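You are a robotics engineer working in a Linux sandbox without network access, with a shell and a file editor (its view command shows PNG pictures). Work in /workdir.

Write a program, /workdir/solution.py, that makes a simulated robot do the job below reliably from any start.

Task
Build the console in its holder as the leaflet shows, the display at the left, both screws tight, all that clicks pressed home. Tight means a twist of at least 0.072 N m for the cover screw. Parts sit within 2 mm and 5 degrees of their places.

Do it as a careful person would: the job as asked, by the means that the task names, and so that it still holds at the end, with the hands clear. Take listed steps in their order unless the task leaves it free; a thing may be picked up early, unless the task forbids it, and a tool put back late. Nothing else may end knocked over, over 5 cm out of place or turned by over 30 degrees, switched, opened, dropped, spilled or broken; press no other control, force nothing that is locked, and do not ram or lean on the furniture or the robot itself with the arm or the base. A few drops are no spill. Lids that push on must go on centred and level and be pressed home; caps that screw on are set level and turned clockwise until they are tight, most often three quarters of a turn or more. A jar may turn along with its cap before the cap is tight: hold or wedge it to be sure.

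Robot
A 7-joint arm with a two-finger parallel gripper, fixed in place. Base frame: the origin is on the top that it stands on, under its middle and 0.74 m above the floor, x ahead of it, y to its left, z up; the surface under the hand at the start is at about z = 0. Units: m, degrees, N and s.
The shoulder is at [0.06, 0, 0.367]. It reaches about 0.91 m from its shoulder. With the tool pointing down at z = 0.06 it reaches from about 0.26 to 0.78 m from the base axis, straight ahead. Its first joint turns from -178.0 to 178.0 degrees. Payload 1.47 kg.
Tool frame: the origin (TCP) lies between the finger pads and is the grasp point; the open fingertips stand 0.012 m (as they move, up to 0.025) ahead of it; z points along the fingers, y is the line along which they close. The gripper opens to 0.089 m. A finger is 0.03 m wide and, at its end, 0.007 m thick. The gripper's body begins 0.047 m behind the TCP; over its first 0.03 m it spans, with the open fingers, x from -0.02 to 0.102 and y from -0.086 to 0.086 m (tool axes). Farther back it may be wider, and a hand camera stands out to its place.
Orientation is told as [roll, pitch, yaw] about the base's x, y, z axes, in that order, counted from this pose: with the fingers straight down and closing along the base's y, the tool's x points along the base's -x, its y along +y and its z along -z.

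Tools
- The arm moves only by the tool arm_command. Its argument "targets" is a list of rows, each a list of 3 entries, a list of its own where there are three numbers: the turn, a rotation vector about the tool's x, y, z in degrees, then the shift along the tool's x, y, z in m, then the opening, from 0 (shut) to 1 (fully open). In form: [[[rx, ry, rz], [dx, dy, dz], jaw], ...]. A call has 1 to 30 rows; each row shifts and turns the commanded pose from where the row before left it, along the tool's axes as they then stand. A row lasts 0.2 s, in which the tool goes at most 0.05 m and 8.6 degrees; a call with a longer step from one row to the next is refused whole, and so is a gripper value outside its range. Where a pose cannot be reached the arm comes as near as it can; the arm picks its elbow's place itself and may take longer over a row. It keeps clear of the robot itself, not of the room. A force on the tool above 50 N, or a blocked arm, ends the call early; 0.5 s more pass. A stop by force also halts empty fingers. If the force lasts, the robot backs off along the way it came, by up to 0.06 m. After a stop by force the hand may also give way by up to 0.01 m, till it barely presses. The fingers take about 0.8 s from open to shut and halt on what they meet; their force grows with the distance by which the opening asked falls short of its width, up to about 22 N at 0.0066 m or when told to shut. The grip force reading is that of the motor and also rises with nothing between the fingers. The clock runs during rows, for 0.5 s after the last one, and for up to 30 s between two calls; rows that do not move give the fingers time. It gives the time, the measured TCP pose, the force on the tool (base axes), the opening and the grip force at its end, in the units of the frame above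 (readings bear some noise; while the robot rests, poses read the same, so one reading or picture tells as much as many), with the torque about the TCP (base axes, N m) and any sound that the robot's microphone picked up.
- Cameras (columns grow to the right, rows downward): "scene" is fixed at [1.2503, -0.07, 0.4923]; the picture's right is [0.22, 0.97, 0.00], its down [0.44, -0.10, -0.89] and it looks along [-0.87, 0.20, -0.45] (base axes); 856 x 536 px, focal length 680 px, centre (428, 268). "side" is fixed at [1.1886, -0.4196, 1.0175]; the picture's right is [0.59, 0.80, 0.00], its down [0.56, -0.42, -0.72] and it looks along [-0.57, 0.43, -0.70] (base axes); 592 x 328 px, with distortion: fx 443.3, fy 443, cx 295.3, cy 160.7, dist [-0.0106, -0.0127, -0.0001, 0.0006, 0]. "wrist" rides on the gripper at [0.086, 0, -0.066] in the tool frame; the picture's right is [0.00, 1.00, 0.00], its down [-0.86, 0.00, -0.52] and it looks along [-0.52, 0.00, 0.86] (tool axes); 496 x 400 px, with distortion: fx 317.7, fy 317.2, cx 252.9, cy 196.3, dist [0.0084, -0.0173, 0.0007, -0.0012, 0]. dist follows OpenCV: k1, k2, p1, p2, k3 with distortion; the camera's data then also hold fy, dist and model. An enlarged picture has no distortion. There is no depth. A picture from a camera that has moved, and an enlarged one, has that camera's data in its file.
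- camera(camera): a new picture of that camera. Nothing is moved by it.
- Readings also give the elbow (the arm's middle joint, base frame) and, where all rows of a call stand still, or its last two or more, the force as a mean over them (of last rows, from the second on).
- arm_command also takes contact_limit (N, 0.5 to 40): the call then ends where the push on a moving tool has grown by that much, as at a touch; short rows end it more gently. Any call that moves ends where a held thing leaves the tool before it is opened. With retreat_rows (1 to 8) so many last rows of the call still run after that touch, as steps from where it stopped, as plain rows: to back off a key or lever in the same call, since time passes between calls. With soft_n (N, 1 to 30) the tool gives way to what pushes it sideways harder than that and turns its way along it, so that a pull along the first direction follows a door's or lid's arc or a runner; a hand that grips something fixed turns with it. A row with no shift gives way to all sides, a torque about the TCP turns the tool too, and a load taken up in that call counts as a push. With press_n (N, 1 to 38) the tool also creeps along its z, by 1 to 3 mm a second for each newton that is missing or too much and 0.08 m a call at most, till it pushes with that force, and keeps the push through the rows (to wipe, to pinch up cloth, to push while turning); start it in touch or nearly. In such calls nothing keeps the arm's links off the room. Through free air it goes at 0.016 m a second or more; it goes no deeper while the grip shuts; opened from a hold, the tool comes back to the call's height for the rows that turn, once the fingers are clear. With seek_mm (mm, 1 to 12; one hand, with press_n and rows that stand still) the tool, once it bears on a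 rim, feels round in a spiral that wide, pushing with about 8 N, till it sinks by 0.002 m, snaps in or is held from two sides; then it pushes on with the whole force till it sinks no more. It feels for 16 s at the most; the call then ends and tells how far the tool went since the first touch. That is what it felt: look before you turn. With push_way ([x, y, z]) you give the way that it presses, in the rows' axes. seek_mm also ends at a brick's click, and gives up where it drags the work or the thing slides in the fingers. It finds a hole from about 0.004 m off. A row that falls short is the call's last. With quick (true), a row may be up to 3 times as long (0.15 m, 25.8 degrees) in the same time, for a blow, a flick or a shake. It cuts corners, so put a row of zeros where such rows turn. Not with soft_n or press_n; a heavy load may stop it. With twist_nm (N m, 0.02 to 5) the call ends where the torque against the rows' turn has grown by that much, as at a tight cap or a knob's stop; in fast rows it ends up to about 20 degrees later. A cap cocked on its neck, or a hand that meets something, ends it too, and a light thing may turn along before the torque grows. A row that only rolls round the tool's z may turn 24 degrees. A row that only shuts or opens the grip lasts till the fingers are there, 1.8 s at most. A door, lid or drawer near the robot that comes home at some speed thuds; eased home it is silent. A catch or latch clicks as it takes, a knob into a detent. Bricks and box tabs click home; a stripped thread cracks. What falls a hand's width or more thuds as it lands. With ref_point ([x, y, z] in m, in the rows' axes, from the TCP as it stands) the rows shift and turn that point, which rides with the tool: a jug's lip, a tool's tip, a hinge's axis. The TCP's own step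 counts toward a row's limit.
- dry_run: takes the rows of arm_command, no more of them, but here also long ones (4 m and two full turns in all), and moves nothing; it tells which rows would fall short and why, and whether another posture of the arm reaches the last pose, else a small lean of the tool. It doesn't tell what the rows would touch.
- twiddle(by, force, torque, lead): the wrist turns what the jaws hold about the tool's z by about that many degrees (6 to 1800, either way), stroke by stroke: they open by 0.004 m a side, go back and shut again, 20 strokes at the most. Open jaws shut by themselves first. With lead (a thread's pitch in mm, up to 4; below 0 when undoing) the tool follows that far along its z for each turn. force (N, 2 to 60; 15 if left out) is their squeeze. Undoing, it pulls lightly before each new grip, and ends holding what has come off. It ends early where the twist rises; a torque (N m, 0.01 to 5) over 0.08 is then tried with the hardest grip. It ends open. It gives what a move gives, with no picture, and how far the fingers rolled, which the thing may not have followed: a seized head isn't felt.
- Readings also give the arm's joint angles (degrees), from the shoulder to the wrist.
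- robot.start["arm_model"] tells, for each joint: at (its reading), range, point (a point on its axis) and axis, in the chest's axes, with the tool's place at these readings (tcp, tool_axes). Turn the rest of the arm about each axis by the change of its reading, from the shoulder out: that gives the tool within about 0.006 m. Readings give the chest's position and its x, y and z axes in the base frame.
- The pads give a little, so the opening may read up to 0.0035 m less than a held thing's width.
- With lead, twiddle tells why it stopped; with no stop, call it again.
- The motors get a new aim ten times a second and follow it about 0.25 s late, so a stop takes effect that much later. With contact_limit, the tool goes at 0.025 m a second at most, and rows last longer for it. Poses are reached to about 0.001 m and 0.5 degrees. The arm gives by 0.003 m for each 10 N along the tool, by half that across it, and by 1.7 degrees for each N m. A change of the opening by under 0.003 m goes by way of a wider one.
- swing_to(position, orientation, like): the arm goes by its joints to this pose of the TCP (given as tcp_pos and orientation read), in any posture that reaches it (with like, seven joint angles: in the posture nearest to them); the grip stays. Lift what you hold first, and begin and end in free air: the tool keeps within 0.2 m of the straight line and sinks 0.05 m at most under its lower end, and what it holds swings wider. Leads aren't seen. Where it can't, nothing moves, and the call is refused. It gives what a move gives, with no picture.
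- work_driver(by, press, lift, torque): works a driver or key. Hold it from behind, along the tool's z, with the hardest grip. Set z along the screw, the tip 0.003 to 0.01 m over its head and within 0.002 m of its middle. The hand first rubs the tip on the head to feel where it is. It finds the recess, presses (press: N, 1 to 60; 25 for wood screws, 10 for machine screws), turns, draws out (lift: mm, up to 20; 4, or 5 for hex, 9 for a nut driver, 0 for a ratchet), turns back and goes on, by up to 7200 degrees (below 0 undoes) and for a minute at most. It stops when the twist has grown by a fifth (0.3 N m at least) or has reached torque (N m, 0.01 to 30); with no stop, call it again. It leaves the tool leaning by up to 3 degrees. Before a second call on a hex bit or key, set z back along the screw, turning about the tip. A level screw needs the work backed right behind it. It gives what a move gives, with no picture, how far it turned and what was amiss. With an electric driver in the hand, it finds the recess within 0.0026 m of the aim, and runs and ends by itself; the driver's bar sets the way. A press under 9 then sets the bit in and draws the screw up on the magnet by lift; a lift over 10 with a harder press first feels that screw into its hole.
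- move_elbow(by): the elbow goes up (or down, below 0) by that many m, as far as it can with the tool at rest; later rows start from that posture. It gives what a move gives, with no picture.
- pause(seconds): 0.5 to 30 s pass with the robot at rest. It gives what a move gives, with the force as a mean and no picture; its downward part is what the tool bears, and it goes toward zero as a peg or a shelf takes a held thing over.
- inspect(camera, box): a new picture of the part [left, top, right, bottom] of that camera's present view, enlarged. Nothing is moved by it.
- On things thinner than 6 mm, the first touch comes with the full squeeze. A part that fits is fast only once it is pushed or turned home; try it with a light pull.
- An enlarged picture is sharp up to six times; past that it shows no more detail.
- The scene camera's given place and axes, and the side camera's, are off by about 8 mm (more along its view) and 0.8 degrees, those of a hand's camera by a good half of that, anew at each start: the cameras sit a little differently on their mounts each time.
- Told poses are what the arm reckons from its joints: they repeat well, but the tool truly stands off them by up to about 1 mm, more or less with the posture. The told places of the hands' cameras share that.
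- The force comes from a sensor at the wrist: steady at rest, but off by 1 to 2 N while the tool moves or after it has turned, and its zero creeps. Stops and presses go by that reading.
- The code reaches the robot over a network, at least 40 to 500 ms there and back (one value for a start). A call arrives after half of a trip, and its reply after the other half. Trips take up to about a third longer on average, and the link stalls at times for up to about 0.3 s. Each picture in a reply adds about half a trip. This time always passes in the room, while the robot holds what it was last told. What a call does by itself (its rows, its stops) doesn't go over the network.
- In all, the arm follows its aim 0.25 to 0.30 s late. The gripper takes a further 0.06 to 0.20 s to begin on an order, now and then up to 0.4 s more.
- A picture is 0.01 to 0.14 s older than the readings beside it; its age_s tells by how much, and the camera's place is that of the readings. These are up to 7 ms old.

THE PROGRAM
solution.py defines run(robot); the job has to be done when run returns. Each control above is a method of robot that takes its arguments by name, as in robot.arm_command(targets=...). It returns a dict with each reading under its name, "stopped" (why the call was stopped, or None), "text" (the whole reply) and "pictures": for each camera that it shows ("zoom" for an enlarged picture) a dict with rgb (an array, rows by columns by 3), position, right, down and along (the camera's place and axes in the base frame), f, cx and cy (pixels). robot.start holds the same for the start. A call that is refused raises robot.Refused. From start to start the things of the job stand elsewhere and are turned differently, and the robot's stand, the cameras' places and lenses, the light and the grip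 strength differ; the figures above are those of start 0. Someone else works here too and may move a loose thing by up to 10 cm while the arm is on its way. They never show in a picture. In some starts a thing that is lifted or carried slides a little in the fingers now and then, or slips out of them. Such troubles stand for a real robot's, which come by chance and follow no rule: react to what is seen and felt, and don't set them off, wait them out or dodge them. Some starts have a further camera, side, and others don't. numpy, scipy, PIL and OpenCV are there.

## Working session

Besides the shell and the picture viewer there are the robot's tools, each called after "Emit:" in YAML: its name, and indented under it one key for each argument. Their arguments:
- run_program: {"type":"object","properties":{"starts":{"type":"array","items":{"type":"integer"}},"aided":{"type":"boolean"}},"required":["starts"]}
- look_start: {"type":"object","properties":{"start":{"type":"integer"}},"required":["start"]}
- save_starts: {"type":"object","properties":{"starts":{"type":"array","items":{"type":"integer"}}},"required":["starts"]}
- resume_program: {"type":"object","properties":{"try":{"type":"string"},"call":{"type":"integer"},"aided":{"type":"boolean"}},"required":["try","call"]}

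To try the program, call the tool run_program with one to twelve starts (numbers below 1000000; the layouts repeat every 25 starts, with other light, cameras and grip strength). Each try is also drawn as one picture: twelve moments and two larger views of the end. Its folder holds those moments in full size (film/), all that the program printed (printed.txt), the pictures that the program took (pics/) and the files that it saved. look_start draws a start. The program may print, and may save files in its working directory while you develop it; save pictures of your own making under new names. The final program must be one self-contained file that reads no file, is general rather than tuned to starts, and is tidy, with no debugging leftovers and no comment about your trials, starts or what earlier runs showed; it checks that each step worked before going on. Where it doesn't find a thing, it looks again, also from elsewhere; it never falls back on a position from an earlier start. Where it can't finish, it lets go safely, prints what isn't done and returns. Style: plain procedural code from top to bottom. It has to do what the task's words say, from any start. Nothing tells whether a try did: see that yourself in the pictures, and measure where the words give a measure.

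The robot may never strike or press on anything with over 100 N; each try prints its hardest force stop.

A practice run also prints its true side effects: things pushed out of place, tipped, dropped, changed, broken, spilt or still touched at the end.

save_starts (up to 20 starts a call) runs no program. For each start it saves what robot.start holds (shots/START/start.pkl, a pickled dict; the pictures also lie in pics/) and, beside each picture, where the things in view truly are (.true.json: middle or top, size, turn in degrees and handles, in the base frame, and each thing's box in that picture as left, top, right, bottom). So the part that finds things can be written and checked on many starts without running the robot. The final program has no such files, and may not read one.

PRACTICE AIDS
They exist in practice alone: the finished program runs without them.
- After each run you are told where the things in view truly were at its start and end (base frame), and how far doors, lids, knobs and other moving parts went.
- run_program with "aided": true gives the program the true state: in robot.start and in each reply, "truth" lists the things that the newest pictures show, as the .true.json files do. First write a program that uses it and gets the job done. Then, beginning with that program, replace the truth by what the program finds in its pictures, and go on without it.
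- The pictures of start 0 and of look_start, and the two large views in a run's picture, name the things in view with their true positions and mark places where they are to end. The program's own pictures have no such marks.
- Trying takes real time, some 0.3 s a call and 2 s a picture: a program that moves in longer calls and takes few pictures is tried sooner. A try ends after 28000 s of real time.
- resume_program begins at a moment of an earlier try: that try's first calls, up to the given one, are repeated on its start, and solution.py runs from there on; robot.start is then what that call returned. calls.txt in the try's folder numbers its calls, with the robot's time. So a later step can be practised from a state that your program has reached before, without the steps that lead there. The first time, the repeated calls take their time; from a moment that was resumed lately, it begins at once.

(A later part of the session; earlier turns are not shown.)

```bash
cd /workdir && ls && wc -l src/* dev/*.py | tail -60 && cat src/a_head.py src/b_shape.py src/c_parts.py
```

```text
dev
pics
runs
shots
solution.py
src
start0
view
   62 src/a_head.py
   45 src/b_shape.py
  114 src/c_parts.py
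  209 src/d_fit.py
  172 src/e_arm.py
  135 src/f_route.py
   23 dev/e1.py
   26 dev/e2.py
   53 dev/e3.py
   36 dev/e4.py
   43 dev/h0.py
   12 dev/lay.py
   76 dev/lib0.py
   20 dev/mk.py
   15 dev/montage.py
   88 dev/p1.py
   38 dev/pm.py
    8 dev/showlog.py
   14 dev/t1.py
    7 dev/t10.py
   11 dev/t11.py
   36 dev/t2.py
   25 dev/t3.py
   12 dev/t4.py
   52 dev/t5.py
   22 dev/t6.py
    7 dev/t7.py
   10 dev/t8.py
   22 dev/t9.py
   26 dev/top.py
   16 dev/v2.py
   79 dev/vis.py
 1514 total
"""Builds the console in its holder, step by step as the leaflet shows.

Lengths are in millimetres and angles in degrees. A pose is a 4 x 4 matrix. A part's own
frame has its origin in the middle of its foot, with x along the console, toward its right.
"""
import cv2
import numpy as np
from scipy.spatial.transform import Rotation


# ---------------------------------------------------------------- poses

def shift(x=0.0, y=0.0, z=0.0):
    pose = np.eye(4)
    pose[:3, 3] = x, y, z
    return pose


def turn(x=0.0, y=0.0, z=0.0):
    pose = np.eye(4)
    pose[:3, :3] = cv2.Rodrigues(np.radians([float(x), float(y), float(z)]))[0]
    return pose


def upright(x, y, z=0.0, yaw=0.0):
    return shift(x, y, z) @ turn(z=yaw)


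def inverse(pose):
    back = np.eye(4)
    back[:3, :3] = pose[:3, :3].T
    back[:3, 3] = -pose[:3, :3].T @ pose[:3, 3]
    return back


def apply(pose, points):
    return np.asarray(points, float) @ pose[:3, :3].T + pose[:3, 3]


def from_six(six):
    return shift(*six[:3]) @ turn(*six[3:])


def to_six(pose):
    return np.r_[pose[:3, 3], Rotation.from_matrix(pose[:3, :3]).as_rotvec(degrees=True)]


def yaw_of(pose):
    return np.degrees(np.arctan2(pose[1, 0], pose[0, 0]))


def tilt_of(pose):
    return np.degrees(np.arccos(np.clip(pose[2, 2], -1, 1)))


def wrap(angle, period=360.0):
    return (angle + period / 2) % period - period / 2


def length(vector):
    return np.linalg.norm(vector, axis=-1)


# ---------------------------------------------------------------- shapes
# A shape is a list of items: edges that show in a picture ("edge"), round posts whose
# flanks show ("post"), and convex solids that hide what is behind them ("solid").

def line(a, b, gap=1.5):
    a, b = np.array(a, float), np.array(b, float)
    count = max(2, int(round(length(b - a) / gap)))
    points = a + np.outer((np.arange(count) + 0.5) / count, b - a)
    return [("edge", points, np.tile((b - a) / length(b - a), (count, 1)))]


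def rectangle(x, y, z, long, wide, gap=1.5):
    corners = [(x + i * long / 2, y + j * wide / 2, z) for i, j in ((-1, -1), (1, -1), (1, 1), (-1, 1))]
    return sum((line(corners[i - 1], corners[i], gap) for i in range(4)), [])


def circle(x, y, z, radius, count=32):
    angle = (np.arange(count) + 0.5) * 2 * np.pi / count
    cos, sin = np.cos(angle), np.sin(angle)
    return [("edge", np.c_[x + radius * cos, y + radius * sin, z + 0 * cos], np.c_[-sin, cos, 0 * cos])]


def solid_box(x, y, low, high, long, wide):
    limits = [x + long / 2, y + wide / 2, high, long / 2 - x, wide / 2 - y, -low]
    return [("solid", np.r_[np.eye(3), -np.eye(3)], np.array(limits, float))]


def solid_round(x, y, low, high, radius):
    angle = np.arange(20) * np.pi / 10
    normals = np.r_[np.c_[np.cos(angle), np.sin(angle), 0 * angle], [[0, 0, 1], [0, 0, -1]]]
    return [("solid", normals, np.r_[normals[:20] @ [x, y, 0] + 0.987 * radius, high, -low])]


def block(x, y, low, high, long, wide, gap=1.5):
    items = rectangle(x, y, low, long, wide, gap) + rectangle(x, y, high, long, wide, gap)
    for i, j in ((-1, -1), (1, -1), (1, 1), (-1, 1)):
        items += line((x + i * long / 2, y + j * wide / 2, low), (x + i * long / 2, y + j * wide / 2, high), gap)
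    return items + solid_box(x, y, low, high, long, wide)


def post(x, y, low, high, radius, count=8):
    heights = low + (high - low) * (np.arange(count) + 0.5) / count
    return [("post", np.array([x, y, radius], float), heights)] + solid_round(x, y, low, high, radius)

# ---------------------------------------------------------------- the parts and the hand

def frame_walls(low, high, long, wide, thick):
    items = []
    for side in (-1, 1):
        items += solid_box(side * (long - thick) / 2, 0, low, high, thick, wide)
        items += solid_box(0, side * (wide - thick) / 2, low, high, long, thick)
    return items


def holder_shape():
    items = rectangle(0, 0, 0, 270.9, 52.9) + rectangle(0, 0, 3.7, 270.9, 52.9) + rectangle(0, 0, 5.8, 274.9, 56.9)
    items += rectangle(0, 0, 0, 280.9, 62.9) + rectangle(0, 0, 5.8, 280.9, 62.9)
    return items + frame_walls(0, 3.7, 280.9, 62.9, 5) + frame_walls(0, 5.8, 280.9, 62.9, 3)


def shell_shape():
    items = rectangle(0, 0, 0, 270, 52) + rectangle(0, 0, 11.7, 270, 52) + rectangle(0, 0, 13.2, 264, 46)
    items += solid_box(0, 0, 0, 3, 270, 52) + frame_walls(0, 11.7, 270, 52, 3) + frame_walls(0, 13.2, 267, 49, 1.5)
    for x in (-124, 124):
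        items += block(x, 0, 3, 25.5, 12, 24, 1) + circle(x, 0, 25.5, 3.1, 20)
    for x in (-108, -28, -11, 82):
        items += rectangle(x, 0, 6, 7.8, 38, 1) + post(x, 13, 6, 11, 2) + circle(x, 13, 13, 1.1, 12)
    return items + circle(102, 0, 8, 8.6, 48) + circle(102, 0, 8, 7.35, 48)


def board_shape(long, *holes):
    items = rectangle(0, 0, 1.6, long, 40) + rectangle(0, 0, 0, long, 40) + solid_box(0, 0, 0, 1.6, long, 40)
    return items + sum((circle(x, 13, 1.6, 2.55, 20) for x in holes), [])


def key_board_shape():
    items = board_shape(104, -47, 46) + block(32, 0, 1.6, 13, 13.9, 13.9) + post(32, 0, 13, 31.7, 3, 12)
    for x in (-36, -15, 6):
        items += block(x, 0, 1.6, 7.9, 11.8, 11.8) + post(x, 0, 7.9, 12.5, 2.55, 5) + circle(x, 0, 7.9, 2.55, 16)
    return items + circle(32, 0, 33.2, 1.8, 12)


def cover_shape():
    items = block(0, 0, 0, 20, 276.6, 58.6) + rectangle(-68, 0, 20, 66, 27.8) + circle(68, 0, 20, 4.5, 24)
    for x in (0, 21, 42):
        items += circle(x, 0, 20, 7.85)
    items += circle(-124, 0, 20, 3.1, 24) + circle(124, 0, 20, 3.1, 24) + solid_round(101, 0, 20, 25, 11.95)
    return items + circle(101, 0, 20, 11.95, 48) + circle(101, 0, 25, 11.95, 48) + circle(101, 0, 25, 10.25, 48)


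def turned_shape(radius, shoulder, *rings):
    """A round part: a cylinder up to its shoulder, and further rings as (radius, height)."""
    items = post(0, 0, 0, shoulder, radius, 12) + circle(0, 0, 0, radius, 40) + circle(0, 0, shoulder, radius, 40)
    return items + sum((circle(0, 0, z, r, int(8 + 3 * r)) + solid_round(0, 0, 0, z, r) for r, z in rings), [])


def screw_shape():
    items = post(0, 0, 0.5, 13.3, 2.5, 12) + circle(0, 0, 0.5, 2.5, 20) + post(0, 0, 13.3, 16.5, 4.5, 3)
    return items + sum((circle(0, 0, z, r) for r, z in ((4.5, 13.3), (4.5, 16.5), (3.64, 17.5), (2.86, 17.5))), [])


def window_shape():
    return block(0, 0, 2.5, 9.7, 72, 34) + rectangle(0, 0, 0, 65, 27)


def tip_reach(opening):
    """How far the fingertips stand ahead of the TCP; the fingers swing on arcs."""
    return np.sqrt(55 ** 2 - (opening / 2 - 9) ** 2) - 29.2


def finger_solids(opening):
    tip, items = tip_reach(opening), []
    for side in (-1, 1):
        items += solid_box(0, side * (opening / 2 + 3.5), tip - 45, tip, 33, 7.6)
        items += solid_box(0, side * (opening / 2 + 10), tip - 45, tip - 10, 19, 7)
        items += solid_box(0, side * (opening / 2 + 26), -60, tip - 37, 46, 48)
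    return items


def open_fingers_shape():
    items = []
    for side in (-1, 1):
        items += line((16, side * 51.19, 8), (16, side * 51.19, 0), 0.7)
        items += line((15.3, side * 47.2, 11.75), (15.3, side * 50.4, 11.75), 0.3)
        items += line((11, side * 44.45, 12.5), (-11, side * 44.45, 12.5), 1)
        items += line((-14.93, side * 44.45, 7), (-14.93, side * 44.45, -15), 1)
        items += line((9, side * 57.39, -1), (9, side * 57.39, -18), 1)
    return items


HOLDER = holder_shape()
HOLDER_FLOOR = 8.0
BUTTON = turned_shape(7, 17.6, (6.2, 19.8), (4, 20.7))

# size: the box round the part. period: the turn after which it is the same again (0: it is round).
# seat: its place in the shell. grips: (place along x, turn of the hand, width, height of the fingertips).
PARTS = {
    "shell": dict(shape=shell_shape(), size=(270, 52, 26), period=360, seat=(0, 0, 0), grips=[(0, 0, 52, 7)]),
    "display board": dict(shape=board_shape(90, -40, 40) + block(0, 0, 1.6, 16.6, 59.8, 23.8), size=(90, 40, 17),
                          period=360, seat=(-68, 0, 6), grips=[(0, 0, 24, 8)]),
    "key board": dict(shape=key_board_shape(), size=(104, 40, 33), period=360, seat=(36, 0, 6),
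                      grips=[(-4.5, 0, 12, 3)]),
    "beeper": dict(shape=turned_shape(6.5, 15.1, (1.2, 15.8)), size=(13, 13, 16), period=0, seat=(102, 0, 3),
                   grips=[(0, 0, 13, 9)]),
    "green button": dict(shape=BUTTON, size=(14, 14, 21), period=0, seat=(0, 0, 15), grips=[(0, 0, 14, 8)]),
    "yellow button": dict(shape=BUTTON, size=(14, 14, 21), period=0, seat=(21, 0, 15), grips=[(0, 0, 14, 8)]),
    "red button": dict(shape=BUTTON, size=(14, 14, 21), period=0, seat=(42, 0, 15), grips=[(0, 0, 14, 8)]),
    "cover": dict(shape=cover_shape(), size=(277, 59, 25), period=360, seat=(0, 0, 8), grips=[(0, 0, 58.6, 6)]),
    "left screw": dict(shape=screw_shape(), size=(9, 9, 18), period=0, seat=(-124, 0, 15), grips=[(0, 0, 9, 13.5)]),
    "right screw": dict(shape=screw_shape(), size=(9, 9, 18), period=0, seat=(124, 0, 15), grips=[(0, 0, 9, 13.5)]),
    "window": dict(shape=window_shape(), size=(72, 34, 10), period=180, seat=(-68, 0, 25.5), grips=[(0, 0, 34, 3.6)]),
    "knob": dict(shape=turned_shape(11.9, 15, (11.3, 15.8)), size=(24, 24, 16), period=0, seat=(68, 0, 29),
                 grips=[(0, 0, 24, 6)]),
    "safety tag": dict(shape=turned_shape(9, 7.1) + block(0, 0, 7.1, 23.3, 18.2, 5.8), size=(19, 18, 24),
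                       period=180, seat=(101, 0, 28), grips=[(0, 0, 6, 10)]),
}
```

```bash
cd /workdir && cat src/d_fit.py src/e_arm.py
```

```text
# ---------------------------------------------------------------- fitting shapes to pictures

def make_view(picture):
    """A picture without distortion, with its camera's pose as it was told."""
    rgb, f, fy = picture["rgb"], picture["f"], picture.get("fy", picture["f"])
    centre = np.array([picture["cx"], picture["cy"]]) - 0.5
    if np.any(picture.get("dist", 0)):
        lens = np.array([[f, 0, centre[0]], [0, fy, centre[1]], [0, 0, 1]])
        maps = cv2.initUndistortRectifyMap(lens, np.array(picture["dist"], float), None, lens,
                                           rgb.shape[1::-1], cv2.CV_32FC1)
        rgb = cv2.remap(rgb, *maps, cv2.INTER_CUBIC, borderMode=cv2.BORDER_REPLICATE)
    pose = shift(*1000 * np.array(picture["position"]))
    pose[:3, :3] = Rotation.from_matrix(np.c_[picture["right"], picture["down"], picture["along"]]).as_matrix()
    return {"rgb": rgb, "light": rgb.astype(np.float32), "f": np.array([f, fy]),
            "centre": centre, "told": pose, "pose": pose, "hiders": []}


def pixels(view, points):
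    local = (np.asarray(points, float) - view["pose"][:3, 3]) @ view["pose"][:3, :3]
    return view["centre"] + view["f"] * local[..., :2] / np.maximum(local[..., 2:], 1.0)


def on_level(view, uv, height):
    """Where the rays through these pixels meet a level plane."""
    flat = (np.asarray(uv, float) - view["centre"]) / view["f"]
    rays = np.concatenate([flat, np.ones_like(flat[..., :1])], -1) @ view["pose"][:3, :3].T
    eye = view["pose"][:3, 3]
    return eye + rays * (height - eye[2]) / np.minimum(rays[..., 2:], -1e-3)


def inside(view, uv, margin=2):
    rows, columns = view["rgb"].shape[:2]
    return np.all((uv > margin) & (uv < np.array([columns, rows]) - 1 - margin), -1)


def sample(image, uv):
    uv = np.asarray(uv, np.float32)
    grid = uv.reshape(len(uv), -1, 2)
    values = cv2.remap(image, grid[..., 0], grid[..., 1], cv2.INTER_LINEAR, borderMode=cv2.BORDER_REPLICATE)
    return values.reshape(uv.shape[:-1] + image.shape[2:])


def hidden(points, eye, things):
    """Which points lie behind a solid of these (shape, pose) pairs, seen from the eye."""
    covered = np.zeros(len(points), bool)
    for shape, pose in things:
        back = inverse(pose)
        local = apply(back, points)
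        rays = apply(back, eye) - local
        for kind, normals, limits in shape:
            if kind == "solid":
                rate = rays @ normals.T + 1e-9
                cut = (limits - 0.12 - local @ normals.T) / rate
                covered |= np.where(rate < 0, cut, 0).max(1, initial=0) < np.where(rate > 0, cut, 1).min(1, initial=1)
    return covered


def outline(shape, pose, view, others=()):
    """Points on the edges that the view can show, and the edges' directions, in the shape's frame."""
    eye = apply(inverse(pose), view["pose"][:3, 3])
    points, ways = [], []
    for kind, first, second in shape:
        if kind == "edge":
            points.append(first)
            ways.append(second)
        elif kind == "post" and length(eye[:2] - first[:2]) > 1.5 * first[2]:
            toward = eye[:2] - first[:2]
            for side in (-1, 1):
                angle = np.arctan2(toward[1], toward[0]) + side * np.arccos(first[2] / length(toward))
                flank = first[:2] + first[2] * np.array([np.cos(angle), np.sin(angle)])
                points.append(np.c_[np.tile(flank, (len(second), 1)), second])
                ways.append(np.tile([0.0, 0.0, 1.0], (len(second), 1)))
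    points, ways = np.concatenate(points), np.concatenate(ways)
    keep = inside(view, pixels(view, apply(pose, points)), 4)
    keep &= np.abs(np.sum(ways * (eye - points), 1)) < 0.985 * length(eye - points)
    points, ways = points[keep], ways[keep]
    keep = ~hidden(apply(pose, points), view["pose"][:3, 3], [(shape, pose), *view["hiders"], *others])
    return points[keep], ways[keep]


def drawn(view, pose, points, ways):
    """The pixels of edge points, and the edges' normals in the picture."""
    uv = pixels(view, apply(pose, points))
    along = pixels(view, apply(pose, points + 0.1 * ways)) - uv
    return uv, along[:, ::-1] * [1, -1] / (length(along)[:, None] + 1e-12)


def nearest_edges(view, uv, normals, reach):
    """How far along each normal the likeliest edge lies (pixels), and how clear it is (0 to 1)."""
    steps = np.arange(-np.ceil(reach) - 2, np.ceil(reach) + 2.1, 0.5)
    sideways = (normals[:, ::-1] * [1, -1])[:, None, None] * np.array([-2.0, -1.0, 0.0, 1.0, 2.0])[:, None]
    profile = sample(view["light"], uv[:, None, None] + normals[:, None, None] * steps[:, None, None] + sideways).mean(2)
    slope = length(profile[:, 4:] + profile[:, 3:-1] - profile[:, 1:-3] - profile[:, :-4]) / 3
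    before, middle, after, steps = slope[:, :-2], slope[:, 1:-1], slope[:, 2:], steps[3:-3]
    contrast = middle / (profile[:, 3:-3].mean(2) + 40)
    clear = contrast ** 2 / (contrast ** 2 + 0.025 ** 2)
    merit = (middle >= before) * (middle > after) * clear * contrast ** 0.3 * np.exp(-(steps / reach) ** 2)
    best = np.arange(len(uv)), merit.argmax(1)
    bend = np.minimum(before[best] - 2 * middle[best] + after[best], -1e-9)
    found = merit[best] > 0
    return (steps[best[1]] + 0.25 * (before[best] - after[best]) / bend) * found, clear[best] * found


def gap_rates(view, pose, points, normals, frame):
    """How far the points move along their normals as the shape shifts along, and turns about, the frame's axes."""
    local = apply(inverse(frame) @ pose, points)
    uv = pixels(view, apply(frame, local))
    moved = [pixels(view, apply(frame @ from_six(0.01 * unit), local)) for unit in np.eye(6)]
    return np.sum((moved - uv) * normals, -1).T / 0.01


def scale_at(view, point):
    """Pixels to the millimetre at a point."""
    return view["f"][0] / max(1.0, (point - view["pose"][:3, 3]) @ view["pose"][:3, 2])


def edge_gaps(view, pose, points, ways, reach):
    """For edge points: their normals in the picture, the gaps to the nearest edges, weights, and which are met."""
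    uv, normals = drawn(view, pose, points, ways)
    scale = scale_at(view, apply(pose, points.mean(0)))
    width = max(1.6, 0.16 * scale, reach * scale)
    gaps, clear = nearest_edges(view, uv, normals, width)
    weights = clear * np.maximum(0, 1 - (gaps / (1.1 * width)) ** 2) ** 2 / (0.8 + 0.06 * scale) ** 2
    return normals, gaps, weights, (np.abs(gaps) < max(0.9, 0.14 * scale)) * np.minimum(1, 1.6 * clear)


def refine(shape, pose, views, spread, frame=None, reach=0.8, others=(), expected=None):
    """Draws a shape onto the nearest edges of the views.

    spread tells how far it may be from the expected pose along and about the frame's axes.
    Returns the pose and the share of its outline that lies on edges.
    """
    frame = pose if frame is None else frame
    stiffness = 1 / np.maximum(np.array(spread, float), 1e-4) ** 2
    expected = pose if expected is None else expected
    share, seen = 0.0, []
    for index, narrowing in enumerate((1, 1, 0.7, 0.5, 0.35, 0.25, 0.2, 0.2)):
        if index in (0, 3):
            seen = [(view, *outline(shape, pose, view, others)) for view in views]
            seen = [entry for entry in seen if len(entry[1]) >= 8]
            if not seen:
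                return pose, 0.0
        matrix = np.diag(stiffness)
        pull = -stiffness * to_six(inverse(frame) @ pose @ inverse(expected) @ frame)
        hits = []
        for view, points, ways in seen:
            normals, gaps, weights, met = edge_gaps(view, pose, points, ways, reach * narrowing)
            rates = gap_rates(view, pose, points, normals, frame)
            matrix += rates.T @ (rates * weights[:, None])
            pull += rates.T @ (gaps * weights)
            hits.append(met)
        pose = frame @ from_six(np.linalg.solve(matrix, pull)) @ inverse(frame) @ pose
        share = np.concatenate(hits).mean()
    return pose, share


def edge_maps(view, shrink):
    """How clear an edge is at each pixel of the shrunk picture, for each of twelve directions."""
    if ("maps", shrink) not in view:
        tone = np.log(view["light"] + 40)
        tone = cv2.resize(tone, None, fx=1 / shrink, fy=1 / shrink, interpolation=cv2.INTER_AREA)
        tone = cv2.GaussianBlur(tone, (0, 0), 0.6)
        tone -= 0.8 * cv2.GaussianBlur(tone, (0, 0), 3.0)
        du, dv = cv2.Sobel(tone, -1, 1, 0, scale=0.125), cv2.Sobel(tone, -1, 0, 1, scale=0.125)
        uu, uv, vv = (du * du).sum(2), (du * dv).sum(2), (dv * dv).sum(2)
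        floor = 0.02 ** 2 + 0.5 * cv2.GaussianBlur(uu + vv, (0, 0), 2.0)
        maps = []
        for angle in np.arange(12) * np.pi / 12:
            cos, sin = float(np.cos(angle)), float(np.sin(angle))
            power = uu * cos * cos + 2 * uv * cos * sin + vv * sin * sin
            clear = cv2.GaussianBlur(power / (power + floor) * (power / (uu + vv + 1e-9)) ** 4, (0, 0), 0.7)
            maps.append(np.pad(clear, 1))
        view["maps", shrink] = np.array(maps)
    return view["maps", shrink]


def search(shape, poses, view, spans, frame=None, others=(), grain=0.5):
    """Tries each pose at every shift within the spans along the frame's axes; gives the best and its merit."""
    axes = np.eye(4) if frame is None else frame
    best = poses[0], 0.0
    for pose in poses:
        points, ways = outline(shape, pose, view, others)
        if len(points) < 8:
            continue
        thinned = np.linspace(0, len(points) - 1, min(len(points), 240)).astype(int)
        points, ways = points[thinned], ways[thinned]
        scale = scale_at(view, apply(pose, points.mean(0)))
        shrink = int(np.clip(round(grain * scale), 1, 8))
        step = shrink / scale
        maps = edge_maps(view, shrink)
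        grid = np.meshgrid(*[np.arange(-int(span / step), int(span / step) + 1) * step for span in spans])
        shifts = np.stack(grid, -1).reshape(-1, 3).astype(np.float32)
        uv, normals = drawn(view, pose, points, ways)
        direction = np.round(np.arctan2(normals[:, 1], normals[:, 0]) * 12 / np.pi).astype(int) % 12
        local = apply(inverse(view["pose"]) @ pose, points).astype(np.float32)
        moves = (shifts @ (view["pose"][:3, :3].T @ axes[:3, :3]).T).astype(np.float32)
        origin, f = (view["centre"] + 0.5) / shrink + 1, view["f"] / shrink
        merit = np.zeros(len(shifts), np.float32)
        for point, layer in zip(local, direction):
            depth = moves[:, 2] + point[2]
            column = np.clip(origin[0] + f[0] * (moves[:, 0] + point[0]) / depth, 0, maps.shape[2] - 1)
            row = np.clip(origin[1] + f[1] * (moves[:, 1] + point[1]) / depth, 0, maps.shape[1] - 1)
            merit += maps[layer][row.astype(int), column.astype(int)]
        merit /= len(points) + 10
        if merit.max() > best[1]:
            best = shift(*axes[:3, :3] @ shifts[merit.argmax()]) @ pose, float(merit.max())
    return best

# ---------------------------------------------------------------- the arm and its camera
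# "rig" is a dict with all that the program knows: the robot, its commanded pose ("aim"), its
# measured pose ("tool"), the camera's mount, and where the things lie.

DOWN = turn(y=180)
WIDE_OPEN = 88.9
SHOULDER = np.array([60.0, 0.0, 367.0])
JOINT_STIFFNESS = 1000 * np.array([1500, 1500, 1000, 1000, 1000, 800, 800])
WRIST_GIVE = 0.3


def note(rig, reply):
    tool = shift(*1000 * np.array(reply["tcp_pos"]))
    tool[:3, :3] = Rotation.from_euler("xyz", reply["orientation"], degrees=True).as_matrix()
    rig.update(reply=reply, tool=tool @ DOWN, width=1000 * reply["width"])
    return reply


def between(start, goals, step=45.0, angle=8.0):
    """The poses, a row apart, on straight lines through the goals."""
    poses = []
    for goal in goals:
        way = to_six(inverse(start) @ goal)
        count = int(max(length(way[:3]) / step, length(way[3:]) / angle)) + 1
        poses += [start @ from_six(way * (index + 1) / count) for index in range(count)]
        start = goal
    return poses


def rows_through(start, poses, opening):
    ways = [to_six(inverse(first) @ second) for first, second in zip([start] + poses, poses)]
    return [[way[3:].tolist(), (way[:3] / 1000).tolist(), float(np.clip(opening / WIDE_OPEN, 0, 1))] for way in ways]


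def move(rig, goals, step=45.0, settle=2, **options):
    """Moves through the goals; gives the reason if the robot stopped on the way."""
    poses = between(rig["aim"], goals, step) + [goals[-1]] * settle
    for first in range(0, len(poses), 30):
        batch = poses[first:first + 30]
        reply = note(rig, rig["robot"].arm_command(targets=rows_through(rig["aim"], batch, rig["opening"]), **options))
        rig["aim"] = rig["tool"] if reply["stopped"] else batch[-1]
        if reply["stopped"]:
            return reply["stopped"]
    return None


def set_fingers(rig, opening):
    rig["opening"] = opening
    move(rig, [rig["aim"]], settle=1)


def swing(rig, goal, like=None):
    """Goes to a pose by the joints, which also ties the commanded pose to it anew."""
    orientation = Rotation.from_matrix((goal @ DOWN)[:3, :3]).as_euler("xyz", degrees=True)
    like = rig["reply"]["joint angles"] if like is None else like
    reply = note(rig, rig["robot"].swing_to(position=(goal[:3, 3] / 1000).tolist(), orientation=orientation.tolist(),
                                            like=[float(angle) for angle in like]))
    rig["aim"] = rig["tool"] if reply["stopped"] else goal
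    return reply["stopped"]


def give(rig):
    """How far the arm yields to each newton that pushes the tool upward: a shift and a turn, in base axes."""
    model, link, yields = rig["robot"].start["arm_model"], shift(z=SHOULDER[2]), np.zeros(6)
    for joint, reading in enumerate(rig["reply"]["joint angles"]):
        point, axis = 1000 * np.array(model["point"][joint]), np.array(model["axis"][joint])
        direction = link[:3, :3] @ axis
        lever = np.cross(direction, rig["tool"][:3, 3] - apply(link, point))
        yields += np.r_[lever, np.degrees(direction)] * lever[2] / JOINT_STIFFNESS[joint]
        link = link @ shift(*point) @ turn(*axis * (reading - model["at"][joint])) @ shift(*-point)
    return yields + [0, 0, WRIST_GIVE, 0, 0, 0]


def force(rig):
    return np.array(rig["reply"].get("mean force") or rig["reply"]["force"])


def heard(rig, sound):
    return any(line.startswith("heard") and sound in line for line in rig["reply"]["text"].splitlines())


def touch(rig, goal, limit=3.0):
    """Goes down to the goal slowly, and stops where the tool meets something."""
    stopped = move(rig, [goal], step=3.0, settle=0, contact_limit=limit)
    rig["aim"] = shift(z=rig["aim"][2, 3] - goal[2, 3]) @ goal
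    return stopped


def push(rig, goal, wanted):
    """Goes down toward the goal till the tool meets something, and pushes on till it bears the wanted force.

    The arm yields outward as well as upward, so each step leans against that. The load is taken off
    again at the end. Gives the height that was reached, and whether something snapped in.
    """
    tare, spot, snapped, asked = force(rig), goal.copy(), False, 0.0
    for _ in range(24):
        if asked == 0:
            touch(rig, shift(z=goal[2, 3] - spot[2, 3]) @ spot)
        load, spot[2, 3] = force(rig) - tare, rig["tool"][2, 3]
        snapped = snapped or heard(rig, "snap")
        if load[2] > wanted - 1 or spot[2, 3] < goal[2, 3] + 0.6 or length(spot[:2, 3] - goal[:2, 3]) > 2.5:
            break
        spot[:2, 3] += 0.25 * load[:2]
        asked = min(asked, load[2] + 2) + min(4, wanted - load[2])
        lead = -give(rig) * (asked - np.array([2, 2, 0, 2, 2, 2]))
        if move(rig, [shift(*spot[:3, 3]) @ from_six(lead) @ shift(*-spot[:3, 3]) @ spot], settle=1):
            break
        snapped = snapped or heard(rig, "snap")
        asked *= force(rig)[2] - tare[2] > 0.8
    spot[2, 3] = rig["tool"][2, 3]
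    move(rig, [spot], step=4.0, settle=1)
    return spot[2, 3], snapped


def corners(size, pose, margin=0.0):
    long, wide, high = np.array(size) / [2, 2, 1] + margin
    return apply(pose, [(x, y, z) for x in (-long, long) for y in (-wide, wide) for z in (-margin, high)])


def look(rig, points=None):
    """A view from the hand camera, enlarged round the points if some are given."""
    camera = dict(rig["wrist"], pose=rig["tool"] @ rig["mount"])
    if points is None:
        picture = rig["robot"].camera(camera="wrist")["pictures"]["wrist"]
    else:
        limit = np.array(camera["rgb"].shape[1::-1])
        uv = np.clip(pixels(camera, points), 0, limit)
        half = limit * np.clip(((uv.max(0) - uv.min(0)) / limit).max(), 1 / 5, 1) / 2
        middle = np.clip((uv.max(0) + uv.min(0)) / 2, half, limit - half)
        box = [int(round(value)) for value in (*(middle - half), *(middle + half))]
        picture = rig["robot"].inspect(camera="wrist", box=box)["pictures"]["zoom"]
    return dict(make_view(picture), pose=camera["pose"], tool=rig["tool"],
                hiders=[(finger_solids(rig["width"]), rig["tool"])])


def calibrate_mount(rig):
    """Finds how the hand camera sits on the hand, from the outline of the open fingers."""
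    shape, tool = open_fingers_shape(), rig["tool"]
    views = [dict(look(rig, corners((44, 22, 28), tool @ shift(0, y, -10))), hiders=[]) for y in (-51, 51)]
    camera, best = views[0]["pose"], (tool, 0.0)
    for view in views:
        for depth in range(-12, 13, 3):
            pose = search(shape, [shift(*camera[:3, 2] * depth) @ tool], view, (10, 10, 0), camera)[0]
            for reach in (1.5, 0.8):
                pose, share = refine(shape, pose, views, (9, 9, 9, 0.5, 0.5, 0.5), camera, reach, expected=tool)
            best = max(best, (pose, share), key=lambda fit: fit[1])
    if best[1] > 0.75:
        rig["mount"] = inverse(best[0]) @ camera
    return views if best[1] > 0.75 else []


def polish_mount(rig, finger_views, holder_views, holder):
    """Fits the camera's mount and the holder's pose together; gives that pose and how well it fits."""
    fingers, hits = open_fingers_shape(), [0.0]
    for reach in (1.5, 1.5, 1.0, 1.0, 0.7, 0.5, 0.4, 0.3):
        matrix, pull, hits = np.diag([1.0] * 9 + [1e8, 1e8, 1.0]), np.zeros(12), []
        for index, view in enumerate(holder_views + 3 * finger_views):
            of_holder = index < len(holder_views)
            shape, pose = (HOLDER, holder) if of_holder else (fingers, view["tool"])
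            view["pose"] = view["tool"] @ rig["mount"]
            points, ways = outline(shape, pose, view)
            normals, gaps, weights, met = edge_gaps(view, pose, points, ways, reach)
            rates = np.c_[-gap_rates(view, pose, points, normals, view["pose"]),
                          gap_rates(view, pose, points, normals, holder) * of_holder]
            matrix += rates.T @ (rates * weights[:, None])
            pull += rates.T @ (gaps * weights)
            hits.append(met.mean())
        change = np.linalg.solve(matrix, pull)
        rig["mount"], holder = rig["mount"] @ from_six(change[:6]), holder @ from_six(change[6:])
    return holder, min(hits)
```

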